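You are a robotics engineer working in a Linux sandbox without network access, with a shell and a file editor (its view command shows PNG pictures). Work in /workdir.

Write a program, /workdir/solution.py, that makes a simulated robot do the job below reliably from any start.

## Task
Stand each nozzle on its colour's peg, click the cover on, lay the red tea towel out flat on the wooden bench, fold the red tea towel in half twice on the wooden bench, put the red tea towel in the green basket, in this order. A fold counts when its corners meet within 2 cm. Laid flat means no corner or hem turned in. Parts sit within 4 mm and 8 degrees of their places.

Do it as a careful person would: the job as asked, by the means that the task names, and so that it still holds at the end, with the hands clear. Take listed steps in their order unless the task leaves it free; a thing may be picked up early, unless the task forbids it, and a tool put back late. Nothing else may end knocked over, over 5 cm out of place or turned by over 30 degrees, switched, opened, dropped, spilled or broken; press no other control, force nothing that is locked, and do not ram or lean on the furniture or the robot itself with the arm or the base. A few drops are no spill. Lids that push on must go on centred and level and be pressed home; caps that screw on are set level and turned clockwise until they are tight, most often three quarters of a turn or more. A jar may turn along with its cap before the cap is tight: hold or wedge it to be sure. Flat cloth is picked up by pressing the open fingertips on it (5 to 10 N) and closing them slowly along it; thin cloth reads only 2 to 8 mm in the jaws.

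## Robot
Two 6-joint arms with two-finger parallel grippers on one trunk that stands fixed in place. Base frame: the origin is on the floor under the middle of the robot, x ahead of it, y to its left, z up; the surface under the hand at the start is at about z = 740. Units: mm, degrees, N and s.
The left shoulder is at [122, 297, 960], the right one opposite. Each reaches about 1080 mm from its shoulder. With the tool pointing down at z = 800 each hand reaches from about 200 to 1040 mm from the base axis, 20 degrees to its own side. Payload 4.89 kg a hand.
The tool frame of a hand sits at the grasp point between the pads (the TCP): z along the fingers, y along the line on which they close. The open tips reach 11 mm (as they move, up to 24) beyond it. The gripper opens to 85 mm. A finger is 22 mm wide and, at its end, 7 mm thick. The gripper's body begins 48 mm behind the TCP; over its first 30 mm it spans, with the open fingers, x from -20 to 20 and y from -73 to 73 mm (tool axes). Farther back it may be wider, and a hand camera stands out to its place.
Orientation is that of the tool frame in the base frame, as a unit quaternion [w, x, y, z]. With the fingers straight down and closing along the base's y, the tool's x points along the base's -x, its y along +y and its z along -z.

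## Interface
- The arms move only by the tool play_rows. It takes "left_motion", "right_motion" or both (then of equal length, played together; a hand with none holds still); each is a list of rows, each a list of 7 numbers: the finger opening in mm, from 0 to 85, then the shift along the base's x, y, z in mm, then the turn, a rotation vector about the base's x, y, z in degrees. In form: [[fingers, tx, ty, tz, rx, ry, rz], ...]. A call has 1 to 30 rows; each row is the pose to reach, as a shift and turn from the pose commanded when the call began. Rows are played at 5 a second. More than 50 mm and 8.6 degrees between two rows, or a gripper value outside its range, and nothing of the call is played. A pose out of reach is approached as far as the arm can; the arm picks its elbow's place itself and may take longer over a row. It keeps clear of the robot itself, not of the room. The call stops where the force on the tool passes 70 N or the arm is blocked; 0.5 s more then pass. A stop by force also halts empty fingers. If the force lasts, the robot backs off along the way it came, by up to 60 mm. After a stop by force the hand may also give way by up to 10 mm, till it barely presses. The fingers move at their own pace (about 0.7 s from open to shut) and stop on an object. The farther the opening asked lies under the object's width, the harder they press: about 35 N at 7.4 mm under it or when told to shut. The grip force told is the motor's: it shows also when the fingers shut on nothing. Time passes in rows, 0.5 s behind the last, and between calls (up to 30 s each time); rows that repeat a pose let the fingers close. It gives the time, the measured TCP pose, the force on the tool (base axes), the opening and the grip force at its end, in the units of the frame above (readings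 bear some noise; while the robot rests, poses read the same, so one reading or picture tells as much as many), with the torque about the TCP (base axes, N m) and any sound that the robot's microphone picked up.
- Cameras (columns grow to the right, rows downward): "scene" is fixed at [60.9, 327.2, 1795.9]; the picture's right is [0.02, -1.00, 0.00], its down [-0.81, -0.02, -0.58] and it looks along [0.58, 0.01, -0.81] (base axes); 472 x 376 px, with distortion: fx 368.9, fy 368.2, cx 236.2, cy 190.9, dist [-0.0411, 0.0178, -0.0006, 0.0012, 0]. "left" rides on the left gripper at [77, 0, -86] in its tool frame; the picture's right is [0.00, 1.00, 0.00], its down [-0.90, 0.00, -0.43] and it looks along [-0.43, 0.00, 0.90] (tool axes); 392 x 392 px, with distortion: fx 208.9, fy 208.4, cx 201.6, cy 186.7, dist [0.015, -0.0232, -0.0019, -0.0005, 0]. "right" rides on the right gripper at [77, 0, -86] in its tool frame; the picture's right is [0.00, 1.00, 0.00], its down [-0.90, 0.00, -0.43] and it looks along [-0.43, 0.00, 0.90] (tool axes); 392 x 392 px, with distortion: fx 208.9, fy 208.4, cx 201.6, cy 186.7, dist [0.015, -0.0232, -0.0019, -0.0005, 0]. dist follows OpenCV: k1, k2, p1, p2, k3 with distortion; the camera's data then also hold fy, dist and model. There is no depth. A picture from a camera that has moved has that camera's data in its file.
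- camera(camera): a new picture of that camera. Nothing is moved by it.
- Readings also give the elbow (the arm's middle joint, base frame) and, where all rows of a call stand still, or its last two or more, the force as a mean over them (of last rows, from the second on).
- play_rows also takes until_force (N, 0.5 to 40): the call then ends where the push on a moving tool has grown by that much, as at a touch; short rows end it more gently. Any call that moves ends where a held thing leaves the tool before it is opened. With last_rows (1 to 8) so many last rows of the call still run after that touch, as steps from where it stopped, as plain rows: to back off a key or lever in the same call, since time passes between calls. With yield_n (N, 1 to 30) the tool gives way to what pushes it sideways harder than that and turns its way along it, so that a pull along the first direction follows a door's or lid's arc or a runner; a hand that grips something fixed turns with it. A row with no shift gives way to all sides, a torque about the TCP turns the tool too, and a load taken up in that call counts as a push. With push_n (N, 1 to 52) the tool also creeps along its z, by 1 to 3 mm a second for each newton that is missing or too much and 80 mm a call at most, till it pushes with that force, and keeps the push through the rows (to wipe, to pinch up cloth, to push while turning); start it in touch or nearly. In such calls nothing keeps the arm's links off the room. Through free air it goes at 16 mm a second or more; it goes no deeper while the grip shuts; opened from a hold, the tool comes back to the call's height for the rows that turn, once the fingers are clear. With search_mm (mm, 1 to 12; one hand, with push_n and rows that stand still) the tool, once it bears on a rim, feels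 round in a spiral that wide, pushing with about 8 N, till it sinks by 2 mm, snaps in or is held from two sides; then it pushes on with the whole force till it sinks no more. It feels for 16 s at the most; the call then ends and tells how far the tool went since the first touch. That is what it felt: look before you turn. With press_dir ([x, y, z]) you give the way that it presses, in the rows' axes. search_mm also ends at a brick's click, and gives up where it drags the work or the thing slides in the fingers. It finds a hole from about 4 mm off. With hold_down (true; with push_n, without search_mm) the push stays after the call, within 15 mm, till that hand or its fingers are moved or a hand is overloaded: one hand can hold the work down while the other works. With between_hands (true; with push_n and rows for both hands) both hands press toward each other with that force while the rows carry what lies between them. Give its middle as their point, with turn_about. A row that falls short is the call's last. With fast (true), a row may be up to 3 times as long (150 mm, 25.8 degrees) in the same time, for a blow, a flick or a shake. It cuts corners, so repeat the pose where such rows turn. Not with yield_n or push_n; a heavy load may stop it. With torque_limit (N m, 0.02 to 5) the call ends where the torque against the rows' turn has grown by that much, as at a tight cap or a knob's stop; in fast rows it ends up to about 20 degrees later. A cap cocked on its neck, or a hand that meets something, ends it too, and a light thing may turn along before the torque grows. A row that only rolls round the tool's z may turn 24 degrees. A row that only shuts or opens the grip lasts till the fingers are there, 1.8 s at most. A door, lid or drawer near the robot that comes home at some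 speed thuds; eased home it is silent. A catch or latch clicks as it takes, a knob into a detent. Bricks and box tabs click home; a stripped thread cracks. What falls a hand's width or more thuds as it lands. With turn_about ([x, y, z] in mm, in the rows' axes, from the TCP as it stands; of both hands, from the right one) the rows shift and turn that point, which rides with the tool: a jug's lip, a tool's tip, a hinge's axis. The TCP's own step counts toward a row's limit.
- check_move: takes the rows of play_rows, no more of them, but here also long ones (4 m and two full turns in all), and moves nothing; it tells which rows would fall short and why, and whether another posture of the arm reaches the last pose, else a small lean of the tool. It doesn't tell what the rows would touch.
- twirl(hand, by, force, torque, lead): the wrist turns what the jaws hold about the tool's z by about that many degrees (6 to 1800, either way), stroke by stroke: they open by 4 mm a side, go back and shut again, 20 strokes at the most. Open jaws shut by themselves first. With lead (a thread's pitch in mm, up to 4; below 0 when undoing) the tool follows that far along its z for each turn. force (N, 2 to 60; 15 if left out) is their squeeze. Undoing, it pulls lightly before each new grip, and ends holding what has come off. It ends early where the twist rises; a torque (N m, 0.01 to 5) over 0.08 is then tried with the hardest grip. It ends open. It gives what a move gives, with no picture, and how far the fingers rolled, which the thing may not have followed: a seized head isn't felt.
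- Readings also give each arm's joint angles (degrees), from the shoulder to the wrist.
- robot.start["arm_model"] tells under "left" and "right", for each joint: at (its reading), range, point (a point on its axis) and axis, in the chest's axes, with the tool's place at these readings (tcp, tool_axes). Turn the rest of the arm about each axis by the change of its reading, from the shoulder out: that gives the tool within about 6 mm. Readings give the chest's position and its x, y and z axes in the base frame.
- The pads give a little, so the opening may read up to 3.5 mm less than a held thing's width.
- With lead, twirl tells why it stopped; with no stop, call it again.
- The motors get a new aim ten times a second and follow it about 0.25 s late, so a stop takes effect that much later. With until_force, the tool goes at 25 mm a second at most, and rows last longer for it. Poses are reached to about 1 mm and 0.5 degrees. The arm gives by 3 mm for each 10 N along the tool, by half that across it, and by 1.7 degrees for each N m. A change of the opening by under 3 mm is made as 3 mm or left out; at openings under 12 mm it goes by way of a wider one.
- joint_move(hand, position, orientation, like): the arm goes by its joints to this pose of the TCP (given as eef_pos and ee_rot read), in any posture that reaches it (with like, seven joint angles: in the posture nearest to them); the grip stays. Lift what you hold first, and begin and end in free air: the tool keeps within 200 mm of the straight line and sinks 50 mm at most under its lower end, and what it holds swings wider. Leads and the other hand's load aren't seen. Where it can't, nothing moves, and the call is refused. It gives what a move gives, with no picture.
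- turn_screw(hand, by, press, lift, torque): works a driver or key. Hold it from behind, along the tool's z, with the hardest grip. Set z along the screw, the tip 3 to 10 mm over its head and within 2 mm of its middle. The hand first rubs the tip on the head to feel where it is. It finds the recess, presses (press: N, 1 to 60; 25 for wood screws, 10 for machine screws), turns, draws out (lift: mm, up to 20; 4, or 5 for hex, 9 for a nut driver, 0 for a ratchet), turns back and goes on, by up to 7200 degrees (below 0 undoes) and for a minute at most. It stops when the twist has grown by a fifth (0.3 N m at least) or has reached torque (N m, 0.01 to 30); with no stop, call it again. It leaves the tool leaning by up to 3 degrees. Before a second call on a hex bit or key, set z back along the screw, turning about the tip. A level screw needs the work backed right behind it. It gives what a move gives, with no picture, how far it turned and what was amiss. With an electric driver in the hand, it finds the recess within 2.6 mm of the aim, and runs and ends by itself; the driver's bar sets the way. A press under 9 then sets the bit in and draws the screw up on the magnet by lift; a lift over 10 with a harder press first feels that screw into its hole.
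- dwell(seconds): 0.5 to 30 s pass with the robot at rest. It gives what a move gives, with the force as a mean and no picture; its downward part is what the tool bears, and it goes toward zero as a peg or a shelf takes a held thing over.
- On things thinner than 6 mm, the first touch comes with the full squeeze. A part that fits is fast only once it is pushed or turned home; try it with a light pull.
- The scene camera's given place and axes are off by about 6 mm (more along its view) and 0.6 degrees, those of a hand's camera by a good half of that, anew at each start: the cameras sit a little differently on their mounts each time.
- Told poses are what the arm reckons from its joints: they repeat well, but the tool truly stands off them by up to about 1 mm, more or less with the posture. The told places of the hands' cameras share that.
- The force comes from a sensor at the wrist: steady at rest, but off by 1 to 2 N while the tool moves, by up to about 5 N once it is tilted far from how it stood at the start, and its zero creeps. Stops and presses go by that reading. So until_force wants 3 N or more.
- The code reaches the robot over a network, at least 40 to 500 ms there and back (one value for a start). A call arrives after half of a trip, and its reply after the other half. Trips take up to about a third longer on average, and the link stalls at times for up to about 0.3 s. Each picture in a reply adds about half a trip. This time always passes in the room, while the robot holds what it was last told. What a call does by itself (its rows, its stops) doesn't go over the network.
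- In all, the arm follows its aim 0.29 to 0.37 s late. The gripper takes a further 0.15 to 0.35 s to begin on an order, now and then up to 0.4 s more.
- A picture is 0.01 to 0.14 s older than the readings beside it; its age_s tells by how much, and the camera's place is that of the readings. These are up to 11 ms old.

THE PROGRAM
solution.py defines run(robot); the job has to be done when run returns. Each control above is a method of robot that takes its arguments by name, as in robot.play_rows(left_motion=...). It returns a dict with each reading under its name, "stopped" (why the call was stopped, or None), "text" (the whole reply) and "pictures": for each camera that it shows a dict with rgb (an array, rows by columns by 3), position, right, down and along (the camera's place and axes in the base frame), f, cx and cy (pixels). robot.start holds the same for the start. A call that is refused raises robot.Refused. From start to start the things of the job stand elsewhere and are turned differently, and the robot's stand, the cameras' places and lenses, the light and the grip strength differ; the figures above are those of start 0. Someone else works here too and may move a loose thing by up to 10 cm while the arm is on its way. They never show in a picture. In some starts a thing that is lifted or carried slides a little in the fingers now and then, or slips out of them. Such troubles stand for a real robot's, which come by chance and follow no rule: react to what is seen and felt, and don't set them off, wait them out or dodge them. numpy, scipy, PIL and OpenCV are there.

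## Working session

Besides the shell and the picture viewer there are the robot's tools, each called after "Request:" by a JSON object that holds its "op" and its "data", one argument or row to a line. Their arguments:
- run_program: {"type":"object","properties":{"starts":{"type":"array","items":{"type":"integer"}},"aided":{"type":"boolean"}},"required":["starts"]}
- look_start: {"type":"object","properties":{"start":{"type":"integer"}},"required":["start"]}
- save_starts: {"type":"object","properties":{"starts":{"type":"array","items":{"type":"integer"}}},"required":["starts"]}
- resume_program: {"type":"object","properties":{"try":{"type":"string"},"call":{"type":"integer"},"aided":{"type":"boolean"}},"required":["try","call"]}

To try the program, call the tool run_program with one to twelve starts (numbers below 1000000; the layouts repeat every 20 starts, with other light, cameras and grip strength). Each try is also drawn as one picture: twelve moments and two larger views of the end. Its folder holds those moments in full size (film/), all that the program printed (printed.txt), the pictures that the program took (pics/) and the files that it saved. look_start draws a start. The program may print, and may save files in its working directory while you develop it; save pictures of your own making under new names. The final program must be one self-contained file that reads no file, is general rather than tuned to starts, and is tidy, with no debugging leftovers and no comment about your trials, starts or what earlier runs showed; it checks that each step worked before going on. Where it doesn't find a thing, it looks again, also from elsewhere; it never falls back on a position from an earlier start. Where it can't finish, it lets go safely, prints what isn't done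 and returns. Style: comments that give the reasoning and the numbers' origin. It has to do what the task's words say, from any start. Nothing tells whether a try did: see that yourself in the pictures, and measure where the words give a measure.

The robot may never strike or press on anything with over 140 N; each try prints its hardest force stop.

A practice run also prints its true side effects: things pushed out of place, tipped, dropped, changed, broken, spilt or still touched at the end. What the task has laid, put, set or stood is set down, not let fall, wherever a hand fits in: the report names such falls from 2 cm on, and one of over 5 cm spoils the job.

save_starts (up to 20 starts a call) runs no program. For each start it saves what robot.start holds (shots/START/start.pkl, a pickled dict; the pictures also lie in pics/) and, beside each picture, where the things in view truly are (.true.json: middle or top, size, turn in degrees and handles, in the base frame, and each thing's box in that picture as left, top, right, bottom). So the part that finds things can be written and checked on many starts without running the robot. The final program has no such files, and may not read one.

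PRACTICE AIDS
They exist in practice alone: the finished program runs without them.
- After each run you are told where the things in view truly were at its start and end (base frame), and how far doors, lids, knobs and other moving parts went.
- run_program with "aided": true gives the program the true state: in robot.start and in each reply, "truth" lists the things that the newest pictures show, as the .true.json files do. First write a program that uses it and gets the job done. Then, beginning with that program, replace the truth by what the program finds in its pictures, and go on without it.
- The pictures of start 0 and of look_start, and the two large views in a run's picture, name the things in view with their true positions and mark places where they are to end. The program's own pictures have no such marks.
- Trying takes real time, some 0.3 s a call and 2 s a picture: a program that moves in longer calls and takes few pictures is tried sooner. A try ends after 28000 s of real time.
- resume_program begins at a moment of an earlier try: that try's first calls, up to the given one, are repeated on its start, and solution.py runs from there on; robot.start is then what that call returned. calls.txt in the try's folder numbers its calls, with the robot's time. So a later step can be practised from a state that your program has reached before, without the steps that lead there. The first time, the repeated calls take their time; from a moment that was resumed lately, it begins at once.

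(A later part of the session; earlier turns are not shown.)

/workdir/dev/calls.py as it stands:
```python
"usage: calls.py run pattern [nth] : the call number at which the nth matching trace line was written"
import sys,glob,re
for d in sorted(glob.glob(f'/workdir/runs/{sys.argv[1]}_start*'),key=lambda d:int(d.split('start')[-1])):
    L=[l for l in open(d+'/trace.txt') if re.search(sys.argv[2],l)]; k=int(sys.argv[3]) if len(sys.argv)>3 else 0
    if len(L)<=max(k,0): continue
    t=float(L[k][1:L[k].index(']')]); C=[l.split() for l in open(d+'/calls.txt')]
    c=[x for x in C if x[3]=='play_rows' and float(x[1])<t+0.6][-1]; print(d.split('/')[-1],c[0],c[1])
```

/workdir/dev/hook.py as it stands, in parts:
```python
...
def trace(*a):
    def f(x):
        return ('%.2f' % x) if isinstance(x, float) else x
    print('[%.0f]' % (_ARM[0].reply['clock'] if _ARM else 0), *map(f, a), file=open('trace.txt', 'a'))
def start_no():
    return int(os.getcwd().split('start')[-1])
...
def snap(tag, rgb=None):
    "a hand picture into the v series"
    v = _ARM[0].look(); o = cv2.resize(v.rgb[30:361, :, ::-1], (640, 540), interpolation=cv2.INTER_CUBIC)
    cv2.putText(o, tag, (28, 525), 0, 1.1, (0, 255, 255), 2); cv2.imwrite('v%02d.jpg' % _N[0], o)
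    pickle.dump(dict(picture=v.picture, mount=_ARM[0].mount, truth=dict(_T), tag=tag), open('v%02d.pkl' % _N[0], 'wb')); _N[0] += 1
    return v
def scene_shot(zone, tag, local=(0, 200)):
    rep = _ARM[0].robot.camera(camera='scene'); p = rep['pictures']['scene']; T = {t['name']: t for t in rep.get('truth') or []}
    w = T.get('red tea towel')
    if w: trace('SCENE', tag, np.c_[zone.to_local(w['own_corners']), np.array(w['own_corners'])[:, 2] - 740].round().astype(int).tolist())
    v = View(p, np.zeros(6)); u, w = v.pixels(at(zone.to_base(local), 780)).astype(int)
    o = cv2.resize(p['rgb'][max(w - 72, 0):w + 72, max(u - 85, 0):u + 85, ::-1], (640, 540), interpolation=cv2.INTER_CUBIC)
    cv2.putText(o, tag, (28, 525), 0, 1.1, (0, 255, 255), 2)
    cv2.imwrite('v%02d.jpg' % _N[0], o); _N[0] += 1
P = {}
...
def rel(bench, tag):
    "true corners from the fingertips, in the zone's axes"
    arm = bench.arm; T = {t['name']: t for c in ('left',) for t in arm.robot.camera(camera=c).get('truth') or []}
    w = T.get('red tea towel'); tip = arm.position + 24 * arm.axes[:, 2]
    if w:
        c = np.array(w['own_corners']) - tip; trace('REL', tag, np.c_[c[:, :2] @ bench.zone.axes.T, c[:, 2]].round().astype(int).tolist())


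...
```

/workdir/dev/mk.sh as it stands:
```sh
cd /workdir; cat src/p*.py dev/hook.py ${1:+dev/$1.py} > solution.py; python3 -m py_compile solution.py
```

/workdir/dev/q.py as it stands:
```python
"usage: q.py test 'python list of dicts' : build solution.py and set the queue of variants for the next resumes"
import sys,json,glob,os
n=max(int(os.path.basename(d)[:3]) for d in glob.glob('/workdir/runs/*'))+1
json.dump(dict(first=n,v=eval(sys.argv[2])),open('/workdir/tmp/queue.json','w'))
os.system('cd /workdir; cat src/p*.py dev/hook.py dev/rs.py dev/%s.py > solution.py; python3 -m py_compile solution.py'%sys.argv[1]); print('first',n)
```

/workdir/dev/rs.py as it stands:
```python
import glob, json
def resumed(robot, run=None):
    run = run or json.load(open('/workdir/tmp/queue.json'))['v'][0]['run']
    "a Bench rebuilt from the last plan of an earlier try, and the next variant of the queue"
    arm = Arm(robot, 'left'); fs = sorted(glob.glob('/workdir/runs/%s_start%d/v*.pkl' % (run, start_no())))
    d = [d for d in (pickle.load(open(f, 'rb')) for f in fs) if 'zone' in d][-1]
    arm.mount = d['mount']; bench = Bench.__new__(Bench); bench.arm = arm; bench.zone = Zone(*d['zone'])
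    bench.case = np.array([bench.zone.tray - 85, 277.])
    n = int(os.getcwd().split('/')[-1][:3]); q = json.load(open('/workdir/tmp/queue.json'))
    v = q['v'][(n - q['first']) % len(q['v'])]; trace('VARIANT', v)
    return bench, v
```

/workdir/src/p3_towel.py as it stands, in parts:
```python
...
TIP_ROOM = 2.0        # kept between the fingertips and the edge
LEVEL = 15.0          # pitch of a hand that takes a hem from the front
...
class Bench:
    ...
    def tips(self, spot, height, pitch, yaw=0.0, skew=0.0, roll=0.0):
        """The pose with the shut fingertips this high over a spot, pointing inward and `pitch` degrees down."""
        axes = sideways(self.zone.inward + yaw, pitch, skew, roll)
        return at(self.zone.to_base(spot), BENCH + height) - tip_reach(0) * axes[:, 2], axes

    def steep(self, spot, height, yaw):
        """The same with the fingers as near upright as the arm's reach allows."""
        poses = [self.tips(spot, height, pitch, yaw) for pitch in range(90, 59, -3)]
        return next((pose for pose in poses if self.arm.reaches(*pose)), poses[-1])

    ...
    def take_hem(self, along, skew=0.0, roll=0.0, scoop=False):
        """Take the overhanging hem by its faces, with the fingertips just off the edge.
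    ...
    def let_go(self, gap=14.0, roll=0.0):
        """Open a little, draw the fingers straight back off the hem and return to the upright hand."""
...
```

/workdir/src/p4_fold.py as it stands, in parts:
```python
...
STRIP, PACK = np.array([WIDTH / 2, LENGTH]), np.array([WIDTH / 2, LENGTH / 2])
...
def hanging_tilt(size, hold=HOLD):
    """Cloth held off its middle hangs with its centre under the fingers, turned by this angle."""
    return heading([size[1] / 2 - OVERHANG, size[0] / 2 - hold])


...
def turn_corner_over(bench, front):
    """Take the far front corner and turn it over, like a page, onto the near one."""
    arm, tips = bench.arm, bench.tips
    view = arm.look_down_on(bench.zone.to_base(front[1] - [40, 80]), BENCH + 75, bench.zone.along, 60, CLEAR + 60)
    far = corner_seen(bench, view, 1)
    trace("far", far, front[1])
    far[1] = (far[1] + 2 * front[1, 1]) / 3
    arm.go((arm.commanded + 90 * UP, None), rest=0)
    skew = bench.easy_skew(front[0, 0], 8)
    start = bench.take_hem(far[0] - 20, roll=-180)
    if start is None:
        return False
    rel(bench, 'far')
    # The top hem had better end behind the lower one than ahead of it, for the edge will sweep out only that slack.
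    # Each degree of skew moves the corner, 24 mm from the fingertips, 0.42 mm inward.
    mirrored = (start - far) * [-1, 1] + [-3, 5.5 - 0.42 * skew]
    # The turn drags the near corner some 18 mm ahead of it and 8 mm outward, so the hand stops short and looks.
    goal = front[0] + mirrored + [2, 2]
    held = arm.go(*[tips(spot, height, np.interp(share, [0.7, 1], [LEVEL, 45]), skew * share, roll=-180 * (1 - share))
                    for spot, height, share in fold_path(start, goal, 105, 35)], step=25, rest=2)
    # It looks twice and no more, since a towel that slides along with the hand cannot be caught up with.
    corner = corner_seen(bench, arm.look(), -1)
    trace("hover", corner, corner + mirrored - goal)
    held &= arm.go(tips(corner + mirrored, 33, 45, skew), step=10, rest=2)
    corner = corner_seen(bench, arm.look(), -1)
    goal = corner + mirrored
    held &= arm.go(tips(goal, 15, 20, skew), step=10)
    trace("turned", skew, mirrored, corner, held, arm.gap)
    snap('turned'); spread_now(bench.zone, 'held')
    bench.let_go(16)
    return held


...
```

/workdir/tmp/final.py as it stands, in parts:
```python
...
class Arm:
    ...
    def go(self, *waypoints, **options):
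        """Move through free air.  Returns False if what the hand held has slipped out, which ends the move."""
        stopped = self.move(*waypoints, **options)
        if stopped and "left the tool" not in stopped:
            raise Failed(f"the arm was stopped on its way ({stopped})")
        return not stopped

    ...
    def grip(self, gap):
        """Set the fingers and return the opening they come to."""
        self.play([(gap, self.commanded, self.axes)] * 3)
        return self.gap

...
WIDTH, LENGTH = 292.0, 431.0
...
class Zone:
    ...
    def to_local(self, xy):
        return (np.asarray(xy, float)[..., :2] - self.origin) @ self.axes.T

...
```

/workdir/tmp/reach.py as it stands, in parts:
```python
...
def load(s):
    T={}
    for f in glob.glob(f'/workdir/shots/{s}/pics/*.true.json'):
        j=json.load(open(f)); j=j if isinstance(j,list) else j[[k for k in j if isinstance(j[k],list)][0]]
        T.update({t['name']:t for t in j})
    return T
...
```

View /workdir/tmp/a.png

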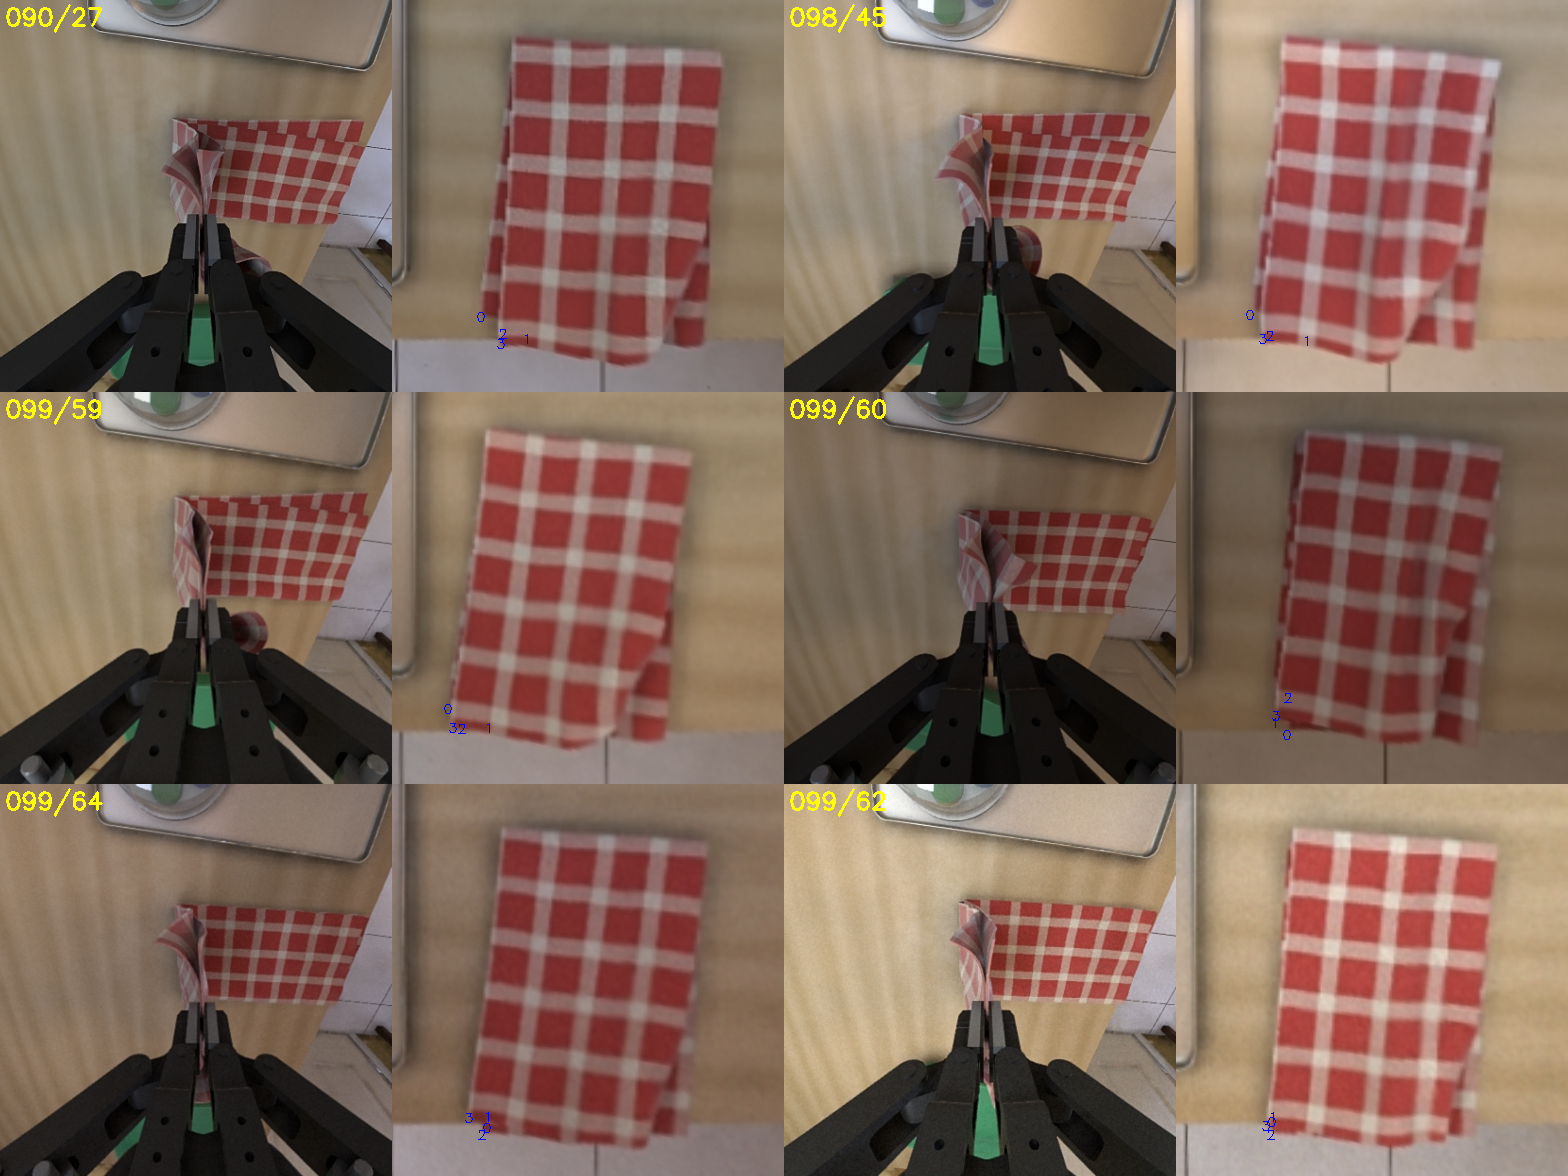

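```bash
cd /workdir && cat > dev/g14.py <<'E'
import re
@guarded
def run(robot):
    q = json.load(open('/workdir/tmp/queue.json')); n = int(os.getcwd().split('/')[-1][:3]); v = q['v'][(n - q['first']) % len(q['v'])]
    bench, v = resumed(robot, v['run']); P.update(v); arm = bench.arm; arm.asked_gap = 0; tips = bench.tips
    T = open('/workdir/runs/%s_start%d/trace.txt' % (v['run'], start_no())).read()
    along = float(re.findall(r'\] hem (\S+)', T.split('hem skew')[0])[-1]); skew, square, depth = map(float, re.search(r'hem skew (\S+) (\S+) (\S+)', T).groups())
    start = np.array([along, -TIP_ROOM - 11 * abs(np.sin(np.radians(skew)))]); askew = skew - square
    end = np.array([bench.zone.tray + 125, LENGTH - depth + 5]); lane, tilt = end[0], hanging_tilt(STRIP)
    def show(tag):
        rel(bench, tag); snap(tag); scene_shot(bench.zone, tag, bench.zone.to_local(arm.position) + (arm.position[2] - 800) * np.array([.5, .5]))
    arm.go(tips(start + [0, 8], 30, LEVEL, 0, skew), tips(start + [0, 33], 100, LEVEL, 0, askew), step=25, rest=0)
    show('100')
    arm.go(tips((lane, 60), 280, 30, 0, askew), step=25, rest=0); show('280')
    arm.go(tips((lane, 40), LENGTH + 24, 55, 0, askew), tips((lane, -50), LENGTH + 24, 90, 0, askew), step=25, rest=3); show('hang')
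    for k, over in enumerate(v['over']):
        if k:
            arm.go(bench.steep((lane, 250), 250, 0), tips((lane, 40), LENGTH + 24, 90, 0, askew), tips((lane, -50), LENGTH + 24, 90, 0, askew), step=25, rest=3)
        if over:
            arm.go(tips((lane, -50), LENGTH + 24, 90 + over, 0, askew), rest=3); show('over')
            arm.go(tips((lane, -50), LENGTH + 24, 90, 0, askew), rest=3)
        if k or over: show('hang')
        draw = [tips((lane, inward), 40, 90, 0, askew) for inward in (-50, 20)]
        draw += [bench.steep((lane, inward), height, tilt) for inward, height in [(100, 30), (end[1] - 30, 30), (end[1], 12)]]
        arm.go(*draw, step=20, rest=5); show('drawn')
E
for r in 090 098 099; do python3 dev/calls.py $r "REL held" 0 | grep "start27\|start45\|start59\|start62\|start65\|start60\|start56\|start64"; done; python3 dev/q.py g14 "[dict(run='099',over=[0,0,40]),dict(run='098',over=[40])]"; cat dev/mont.py dev/vr.sh
```

```text
090_start27 232 427.1
098_start45 203 385.3
099_start56 243 508.5
099_start59 228 432.6
099_start60 208 435.0
099_start62 215 401.7
099_start64 231 444.1
099_start65 235 527.1
first 100
import sys,cv2,numpy as np,os
def mont(ims,out,cols=3,scale=1.25,labels=None):
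    ims=[cv2.resize(i,None,fx=scale,fy=scale,interpolation=cv2.INTER_CUBIC if scale>1 else cv2.INTER_AREA) for i in ims]
    H=max(i.shape[0] for i in ims);W=max(i.shape[1] for i in ims)
    rows=(len(ims)+cols-1)//cols
    M=np.zeros((rows*H,cols*W,3),np.uint8)
    for k,i in enumerate(ims):
        y,x=k//cols*H,k%cols*W
        M[y:y+i.shape[0],x:x+i.shape[1]]=i
        if labels: cv2.putText(M,str(labels[k]),(x+4,y+16),0,0.5,(0,255,255),1,cv2.LINE_AA)
    cv2.imwrite(out,M)
if __name__=='__main__':
    out,cols,scale=sys.argv[1],int(sys.argv[2]),float(sys.argv[3]); fs=sys.argv[4:]
    mont([cv2.imread(f) for f in fs],out,cols,scale,[os.path.basename(f)[:-4] for f in fs])
cd /workdir; for r in "$@"; do grep -hE "VARIANT|cone|hem|REL|SPREAD|pack|free|SHORT" runs/${r}_start*/trace.txt | sed -e 's/^\[[0-9]*\] //' -e 's/, /,/g' | cut -c1-140; done
```

Request:
{"op": "resume_program", "data": {
  "try": "099_start59",
  "call": 228,
  "aided": true
}}

```text
start 59: the program ran to its end; ended at 501 s after 42 calls; force stops 0; side effects: towel basket was pushed out of place; tips towel is still touched; picture: runs/100_start59/film.png
truly, at the start (base frame, mm): red piping nozzle middle [548.0, 127.0, 766.0], turned -135.0 degrees; orange piping nozzle middle [438.0, 151.0, 766.0], turned -135.0 degrees; yellow piping nozzle middle [615.0, 59.0, 766.0], turned -135.0 degrees; green piping nozzle middle [481.0, 194.0, 766.0], turned -135.0 degrees; blue piping nozzle middle [573.0, 17.0, 766.0], turned -135.0 degrees; purple piping nozzle middle [506.0, 84.0, 766.0], turned -135.0 degrees; case cover middle [575.0, 264.0, 784.0], turned -135.0 degrees; red tea towel middle [812.0, 389.0, 759.0], its own corners [[909.0, 390.0, 741.0], [893.0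, 317.0, 741.0], [693.0, 431.0, 741.0], [820.0, 535.0, 741.0]], 26% lying open; wooden bench top [960.0, 256.0, 740.0], turned -135.0 degrees; towel basket top [970.0, 573.0, 744.0], turned -129.0 degrees; nozzle leaflet middle [905.0, -156.0, 873.0], turned -140.0 degrees; nozzle tray middle [582.0, 161.0, 746.0], turned -135.0 degrees; nozzle case middle [685.0, 153.0, 765.0], turned -135.0 degrees
truly, at the end (base frame, mm): red piping nozzle middle [660.0, 126.0, 782.0], turned -70.0 degrees; orange piping nozzle middle [699.0, 117.0, 782.0], turned -137.0 degrees; yellow piping nozzle middle [725.0, 145.0, 782.0], turned -91.0 degrees; green piping nozzle middle [714.0, 181.0, 782.0], turned 155.0 degrees; blue piping nozzle middle [676.0, 191.0, 782.0], turned -44.0 degrees; purple piping nozzle middle [649.0, 164.0, 782.0], turned -36.0 degrees; case cover middle [687.0, 154.0, 793.0], turned -99.0 degrees; red tea towel middle [791.0, 343.0, 743.0], its own corners [[581.0, 426.0, 741.0], [585.0, 434.0, 742.0], [905.0, 167.0, 764.0], [911.0, 157.0, 763.0]], 48% lying open; wooden bench top [960.0, 256.0, 740.0], turned -135.0 degrees; towel basket top [1007.0, 610.0, 744.0], turned -130.0 degrees; nozzle case middle [687.0, 154.0, 765.0], turned -134.0 degrees; nozzle tray middle [582.0, 160.0, 746.0], turned -135.0 degrees; nozzle leaflet middle [905.0, -156.0, 873.0], turned -140.0 degrees; green basket middle [1007.0, 610.0, 760.0], turned -130.0 degrees
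```

Request:
{"op": "resume_program", "data": {
  "try": "098_start45",
  "call": 203,
  "aided": true
}}

```text
start 45: the program ran to its end; ended at 413 s after 25 calls; force stops 0; side effects: tips towel is still touched; picture: runs/101_start45/film.png
truly, at the start (base frame, mm): red piping nozzle middle [513.0, 91.0, 766.0], turned -135.0 degrees; orange piping nozzle middle [403.0, 116.0, 766.0], turned -135.0 degrees; yellow piping nozzle middle [580.0, 24.0, 766.0], turned -135.0 degrees; green piping nozzle middle [445.0, 158.0, 766.0], turned -135.0 degrees; blue piping nozzle middle [537.0, -18.0, 766.0], turned -135.0 degrees; purple piping nozzle middle [470.0, 49.0, 766.0], turned -135.0 degrees; case cover middle [540.0, 228.0, 784.0], turned -135.0 degrees; red tea towel middle [777.0, 354.0, 759.0], its own corners [[874.0, 355.0, 741.0], [857.0, 281.0, 741.0], [657.0, 396.0, 741.0], [785.0, 500.0, 741.0]], 26% lying open; wooden bench top [925.0, 221.0, 740.0], turned -135.0 degrees; towel basket top [989.0, 544.0, 744.0], turned -133.0 degrees; nozzle case middle [650.0, 118.0, 765.0], turned -135.0 degrees; nozzle tray middle [547.0, 125.0, 746.0], turned -135.0 degrees; nozzle leaflet middle [896.0, -212.0, 873.0], turned -135.0 degrees
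truly, at the end (base frame, mm): red piping nozzle middle [627.0, 90.0, 782.0], turned -68.0 degrees; orange piping nozzle middle [664.0, 80.0, 782.0], turned -151.0 degrees; yellow piping nozzle middle [691.0, 108.0, 782.0], turned 87.0 degrees; green piping nozzle middle [681.0, 145.0, 782.0], turned 160.0 degrees; blue piping nozzle middle [642.0, 155.0, 782.0], turned -90.0 degrees; purple piping nozzle middle [616.0, 128.0, 782.0], turned 142.0 degrees; case cover middle [653.0, 118.0, 793.0], turned -99.0 degrees; red tea towel middle [761.0, 310.0, 744.0], its own corners [[550.0, 381.0, 741.0], [564.0, 420.0, 741.0], [873.0, 129.0, 760.0], [887.0, 117.0, 755.0]], 50% lying open; wooden bench top [925.0, 221.0, 740.0], turned -135.0 degrees; nozzle case middle [653.0, 118.0, 765.0], turned -134.0 degrees; nozzle tray middle [547.0, 125.0, 746.0], turned -135.0 degrees; nozzle leaflet middle [896.0, -212.0, 873.0], turned -135.0 degrees; green basket middle [989.0, 544.0, 760.0], turned -133.0 degrees
```

```bash
cd /workdir; grep -h "REL\|CRASH\|SHORT\|VAR" runs/10[01]_*/trace.txt | cut -c1-150; python3 dev/mont.py tmp/a.png 6 0.42 runs/100_start59/v*.jpg
```

```text
[433] VARIANT {'run': '099', 'over': [0, 0, 40]}
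[434] REL 100 [[266, 247, -99], [15, 384, -99], [-46, -14, -2], [-18, -8, 28]]
[437] REL 280 [[176, 168, -279], [-100, 223, -279], [-45, -13, 4], [-15, -2, 28]]
[442] REL hang [[-63, 29, -422], [-47, 27, -421], [-46, -3, 12], [-49, 10, 12]]
[454] REL drawn [[-109, -396, -12], [-80, -409, -11], [-44, 9, 11], [-45, 23, 10]]
[462] REL hang [[-61, 22, -423], [-52, 17, -422], [-45, -4, 12], [-49, 13, 13]]
[475] REL drawn [[-98, -400, -13], [-85, -404, -12], [-44, 9, 10], [-46, 20, 11]]
[485] REL over [[-54, 10, -425], [-53, 8, -419], [-44, 3, 12], [-51, 11, 8]]
[488] REL hang [[-54, 27, -424], [-53, 23, -421], [-45, -3, 12], [-49, 11, 11]]
[501] REL drawn [[-88, -405, -13], [-79, -408, -12], [-44, 7, 10], [-47, 19, 8]]
[385] VARIANT {'run': '098', 'over': [40]}
[387] REL 100 [[258, 225, -100], [21, 386, -100], [-46, -11, 2], [-46, -6, 18]]
[390] REL 280 [[174, 159, -279], [-98, 223, -279], [-45, -7, 10], [-12, -2, 25]]
[394] REL hang [[-34, 27, -422], [-33, 25, -424], [-45, -5, 11], [-24, 33, 5]]
[397] REL over [[-42, 8, -423], [-46, 8, -422], [-45, 11, 7], [-26, 32, -1]]
[400] REL hang [[-36, 16, -423], [-42, 18, -424], [-45, -3, 12], [-25, 33, 6]]
[413] REL drawn [[-95, -396, -11], [-58, -414, -11], [-44, 10, 8], [-42, 28, 3]]
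```

View /workdir/tmp/a.png

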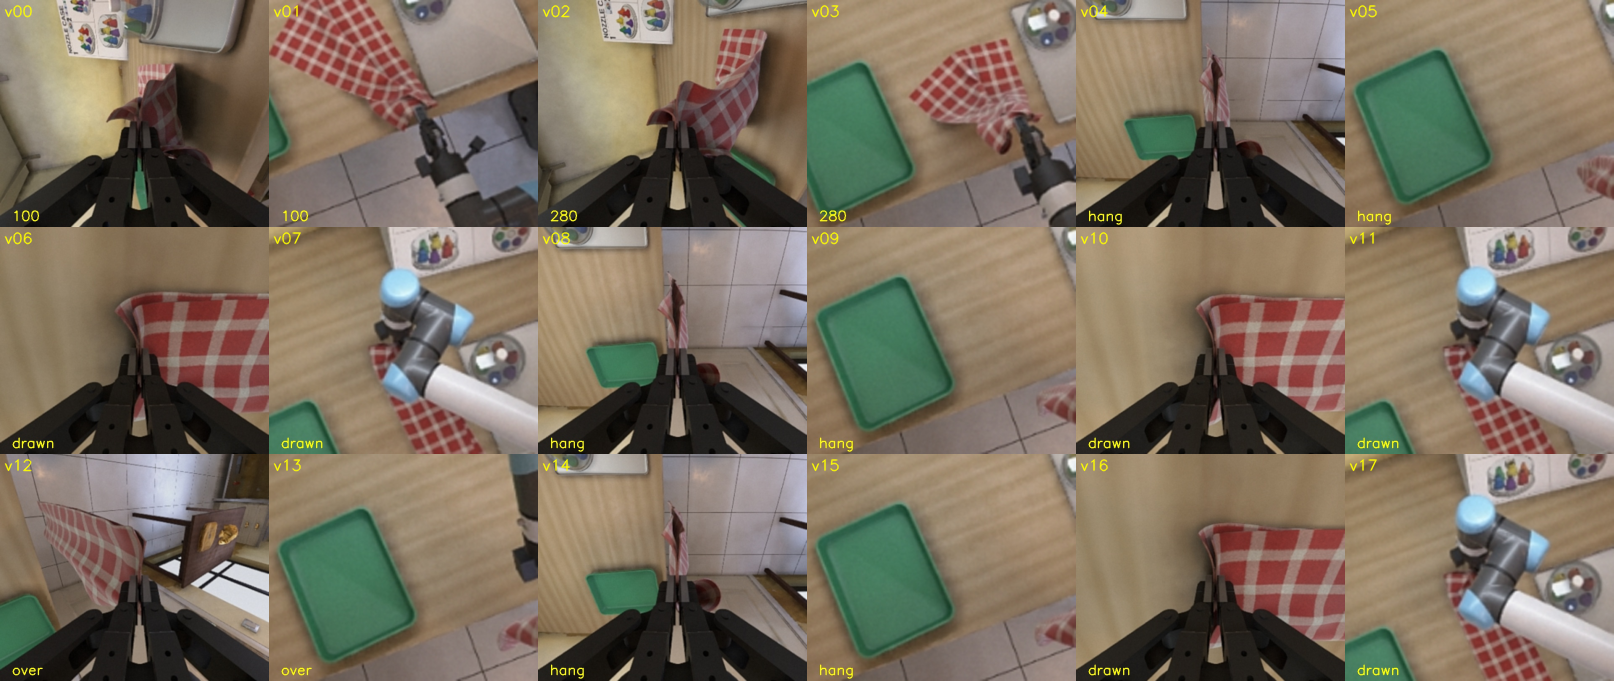

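```bash
cd /workdir && python3 - <<'E'
s=open('dev/g14.py').read()
s=s[:s.index("    def show(tag)")]+'''    def show(tag):
        rel(bench, tag); snap(tag)
    arm.go(tips(start + [0, 8], 30, LEVEL, 0, skew), tips(start + [0, 33], 100, LEVEL, 0, askew), tips((lane, 60), 280, 30, 0, askew),
           tips((lane, 40), LENGTH + 24, 55, 0, askew), tips((lane, -50), LENGTH + 24, 90, 0, askew), step=25, rest=3); show('hang')
    for k, w in enumerate(v['w']):
        if k:
            arm.go(bench.steep((lane, 250), 250, 0), tips((lane, 40), LENGTH + 24, 90, 0, askew), tips((lane, -50), LENGTH + 24, 90, 0, askew), step=25, rest=3); rel(bench, 'hang')
        yaw0, yaw1 = w.get('yaw0', 0), w.get('yaw1', tilt); h = w.get('h', 30)
        draw = [tips((lane, inward), h + 10, 90, yaw0, askew) for inward in (-50, 20)]
        draw += [bench.steep((lane + w.get('side', 0) * (end[1] - inward) / 300, inward), height, yaw1) for inward, height in [(100, h), (200, h), (300, h), (end[1] - 30, h), (end[1], 12)]]
        if w.get('fine'):
            for j, p in enumerate(draw): arm.go(p, step=20, rest=0); show('d%d' % j)
        else:
            arm.go(*draw, step=20, rest=5); show('drawn')
'''
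open('dev/g15.py','w').write(s)
E
python3 dev/q.py g15 "[dict(run='098',w=[dict(fine=1),{},{}])]"
```

```text
first 102
```

Request:
{"op": "resume_program", "data": {
  "try": "098_start45",
  "call": 203,
  "aided": true
}}

```text
start 45: the program ran to its end; ended at 450 s after 38 calls; force stops 0; side effects: tips towel is still touched; picture: runs/102_start45/film.png
truly, at the start (base frame, mm): red piping nozzle middle [513.0, 91.0, 766.0], turned -135.0 degrees; orange piping nozzle middle [403.0, 116.0, 766.0], turned -135.0 degrees; yellow piping nozzle middle [580.0, 24.0, 766.0], turned -135.0 degrees; green piping nozzle middle [445.0, 158.0, 766.0], turned -135.0 degrees; blue piping nozzle middle [537.0, -18.0, 766.0], turned -135.0 degrees; purple piping nozzle middle [470.0, 49.0, 766.0], turned -135.0 degrees; case cover middle [540.0, 228.0, 784.0], turned -135.0 degrees; red tea towel middle [777.0, 354.0, 759.0], its own corners [[874.0, 355.0, 741.0], [857.0, 281.0, 741.0], [657.0, 396.0, 741.0], [785.0, 500.0, 741.0]], 26% lying open; wooden bench top [925.0, 221.0, 740.0], turned -135.0 degrees; towel basket top [989.0, 544.0, 744.0], turned -133.0 degrees; nozzle case middle [650.0, 118.0, 765.0], turned -135.0 degrees; nozzle tray middle [547.0, 125.0, 746.0], turned -135.0 degrees; nozzle leaflet middle [896.0, -212.0, 873.0], turned -135.0 degrees
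truly, at the end (base frame, mm): red piping nozzle middle [627.0, 90.0, 782.0], turned -68.0 degrees; orange piping nozzle middle [664.0, 80.0, 782.0], turned -151.0 degrees; yellow piping nozzle middle [691.0, 108.0, 782.0], turned 87.0 degrees; green piping nozzle middle [681.0, 145.0, 782.0], turned 160.0 degrees; blue piping nozzle middle [642.0, 155.0, 782.0], turned -90.0 degrees; purple piping nozzle middle [616.0, 128.0, 782.0], turned 142.0 degrees; case cover middle [653.0, 118.0, 793.0], turned -99.0 degrees; red tea towel middle [761.0, 310.0, 743.0], its own corners [[549.0, 380.0, 741.0], [563.0, 417.0, 741.0], [871.0, 131.0, 761.0], [888.0, 122.0, 753.0]], 51% lying open; wooden bench top [925.0, 221.0, 740.0], turned -135.0 degrees; nozzle case middle [653.0, 118.0, 765.0], turned -134.0 degrees; nozzle tray middle [547.0, 125.0, 746.0], turned -135.0 degrees; nozzle leaflet middle [896.0, -212.0, 873.0], turned -135.0 degrees; green basket middle [989.0, 544.0, 760.0], turned -133.0 degrees
```

```bash
cd /workdir; grep -h "REL\|CRASH\|SHORT\|VAR" runs/102_*/trace.txt | cut -c1-150; python3 dev/mont.py tmp/a.png 5 0.5 runs/102_start45/v*.jpg
```

```text
[385] VARIANT {'run': '098', 'w': [{'fine': 1}, {}, {}]}
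[392] REL hang [[-37, 28, -422], [-35, 26, -424], [-45, -7, 11], [-25, 33, 4]]
[397] REL d0 [[-36, 18, -423], [-39, 18, -424], [-45, -7, 12], [-26, 32, 4]]
[399] REL d1 [[-62, -45, -408], [-61, -51, -412], [-44, 4, 12], [-43, 24, 2]]
[401] REL d2 [[-77, -118, -324], [-61, -123, -337], [-44, 12, 7], [-43, 25, -2]]
[403] REL d3 [[-88, -222, -222], [-53, -224, -237], [-45, 8, 7], [-43, 25, -3]]
[405] REL d4 [[-90, -318, -120], [-52, -321, -135], [-44, 8, 8], [-43, 25, -2]]
[408] REL d5 [[-96, -395, -29], [-56, -411, -37], [-44, 9, 8], [-44, 25, -1]]
[409] REL d6 [[-95, -397, -11], [-54, -414, -11], [-45, 10, 8], [-40, 29, 1]]
[417] REL hang [[-42, 34, -421], [-40, 29, -422], [-44, -5, 11], [-32, 30, 6]]
[429] REL drawn [[-93, -397, -11], [-56, -413, -11], [-44, 8, 9], [-38, 25, 0]]
[437] REL hang [[-43, 43, -420], [-37, 35, -422], [-44, -6, 11], [-37, 27, 6]]
[449] REL drawn [[-96, -396, -11], [-60, -412, -11], [-44, 8, 9], [-38, 26, 1]]
```

View /workdir/tmp/a.png

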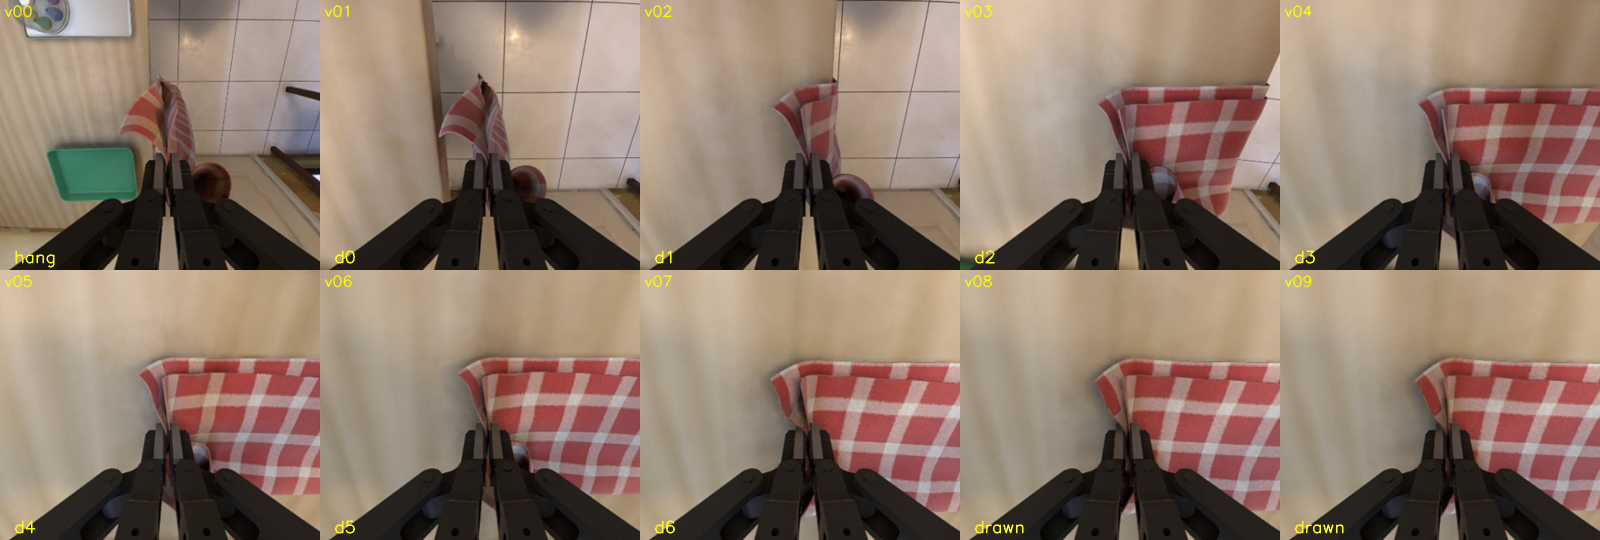

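```bash
cd /workdir; for d in runs/099_start55 runs/099_start66 runs/100* runs/101* runs/102*; do stat -c '%y %n' $d/solution.py $d/trace.txt $d/film.png | cut -c12-19,36-; done; stat -c '%y %n' dev/g14.py dev/g15.py; cat runs/099_start59/calls.txt | sed -n 205,228p | cut -c1-100
```

```text
11:27:07 runs/099_start55/solution.py
11:36:14 runs/099_start55/trace.txt
00:00:00 runs/099_start55/film.png
11:27:07 runs/099_start66/solution.py
11:35:39 runs/099_start66/trace.txt
00:00:00 runs/099_start66/film.png
11:41:40 runs/100_start59/solution.py
11:49:03 runs/100_start59/trace.txt
00:00:00 runs/100_start59/film.png
11:49:50 runs/101_start45/solution.py
11:55:45 runs/101_start45/trace.txt
00:00:00 runs/101_start45/film.png
11:57:05 runs/102_start45/solution.py
11:59:08 runs/102_start45/trace.txt
00:00:00 runs/102_start45/film.png
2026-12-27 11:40:48.801506982 +0000 dev/g14.py
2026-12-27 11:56:32.403700689 +0000 dev/g15.py
205 385.8 s play_rows
206 385.9 s check_move
207 386.0 s check_move
208 386.1 s check_move
209 392.5 s play_rows
210 396.0 s play_rows
211 398.6 s play_rows
212 398.7 s camera
213 405.5 s play_rows
214 407.1 s play_rows
215 407.2 s camera
216 408.9 s play_rows
217 409.0 s camera
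218 410.9 s play_rows
219 411.1 s camera
220 413.1 s play_rows
221 414.7 s play_rows
222 418.1 s play_rows
223 420.8 s play_rows
224 420.9 s camera
225 421.2 s check_move
226 425.9 s play_rows
227 428.5 s play_rows
228 432.6 s play_rows
```

```bash
cd /workdir && mkdir -p old/v099 && cp src/*.py old/v099/ && python3 - <<'E'
p='src/p4_fold.py'; s=open(p).read()
s=s.replace("start = bench.take_hem(far[0] - 20, roll=-180)","start = bench.take_hem(far[0] - 9, roll=-180)")
s=s.replace("""    # Each degree of skew moves the corner, 24 mm from the fingertips, 0.42 mm inward.
    mirrored = (start - far) * [-1, 1] + [-3, 5.5 - 0.42 * skew]""","""    # Skew swings the corner inward round the fingertips.
    mirrored = (start - far) * [-1, 1] + [-3, 3.5 - 0.3 * skew]""")
s=s.replace("""    bench.let_go(16)
    return held""","""    # The fingers leave in line with the taut long side; straight back, they would drag the top layer round with them.
    arm.grip(14)
    arm.go(tips(goal - [15, 16], 16, 20, skew - 4), step=8, rest=0)
    rel(bench, 'exit')
    bench.let_go(14)
    return held""")
open(p,'w').write(s)
E
sh dev/mk.sh t5
```

```text
(no output)
```

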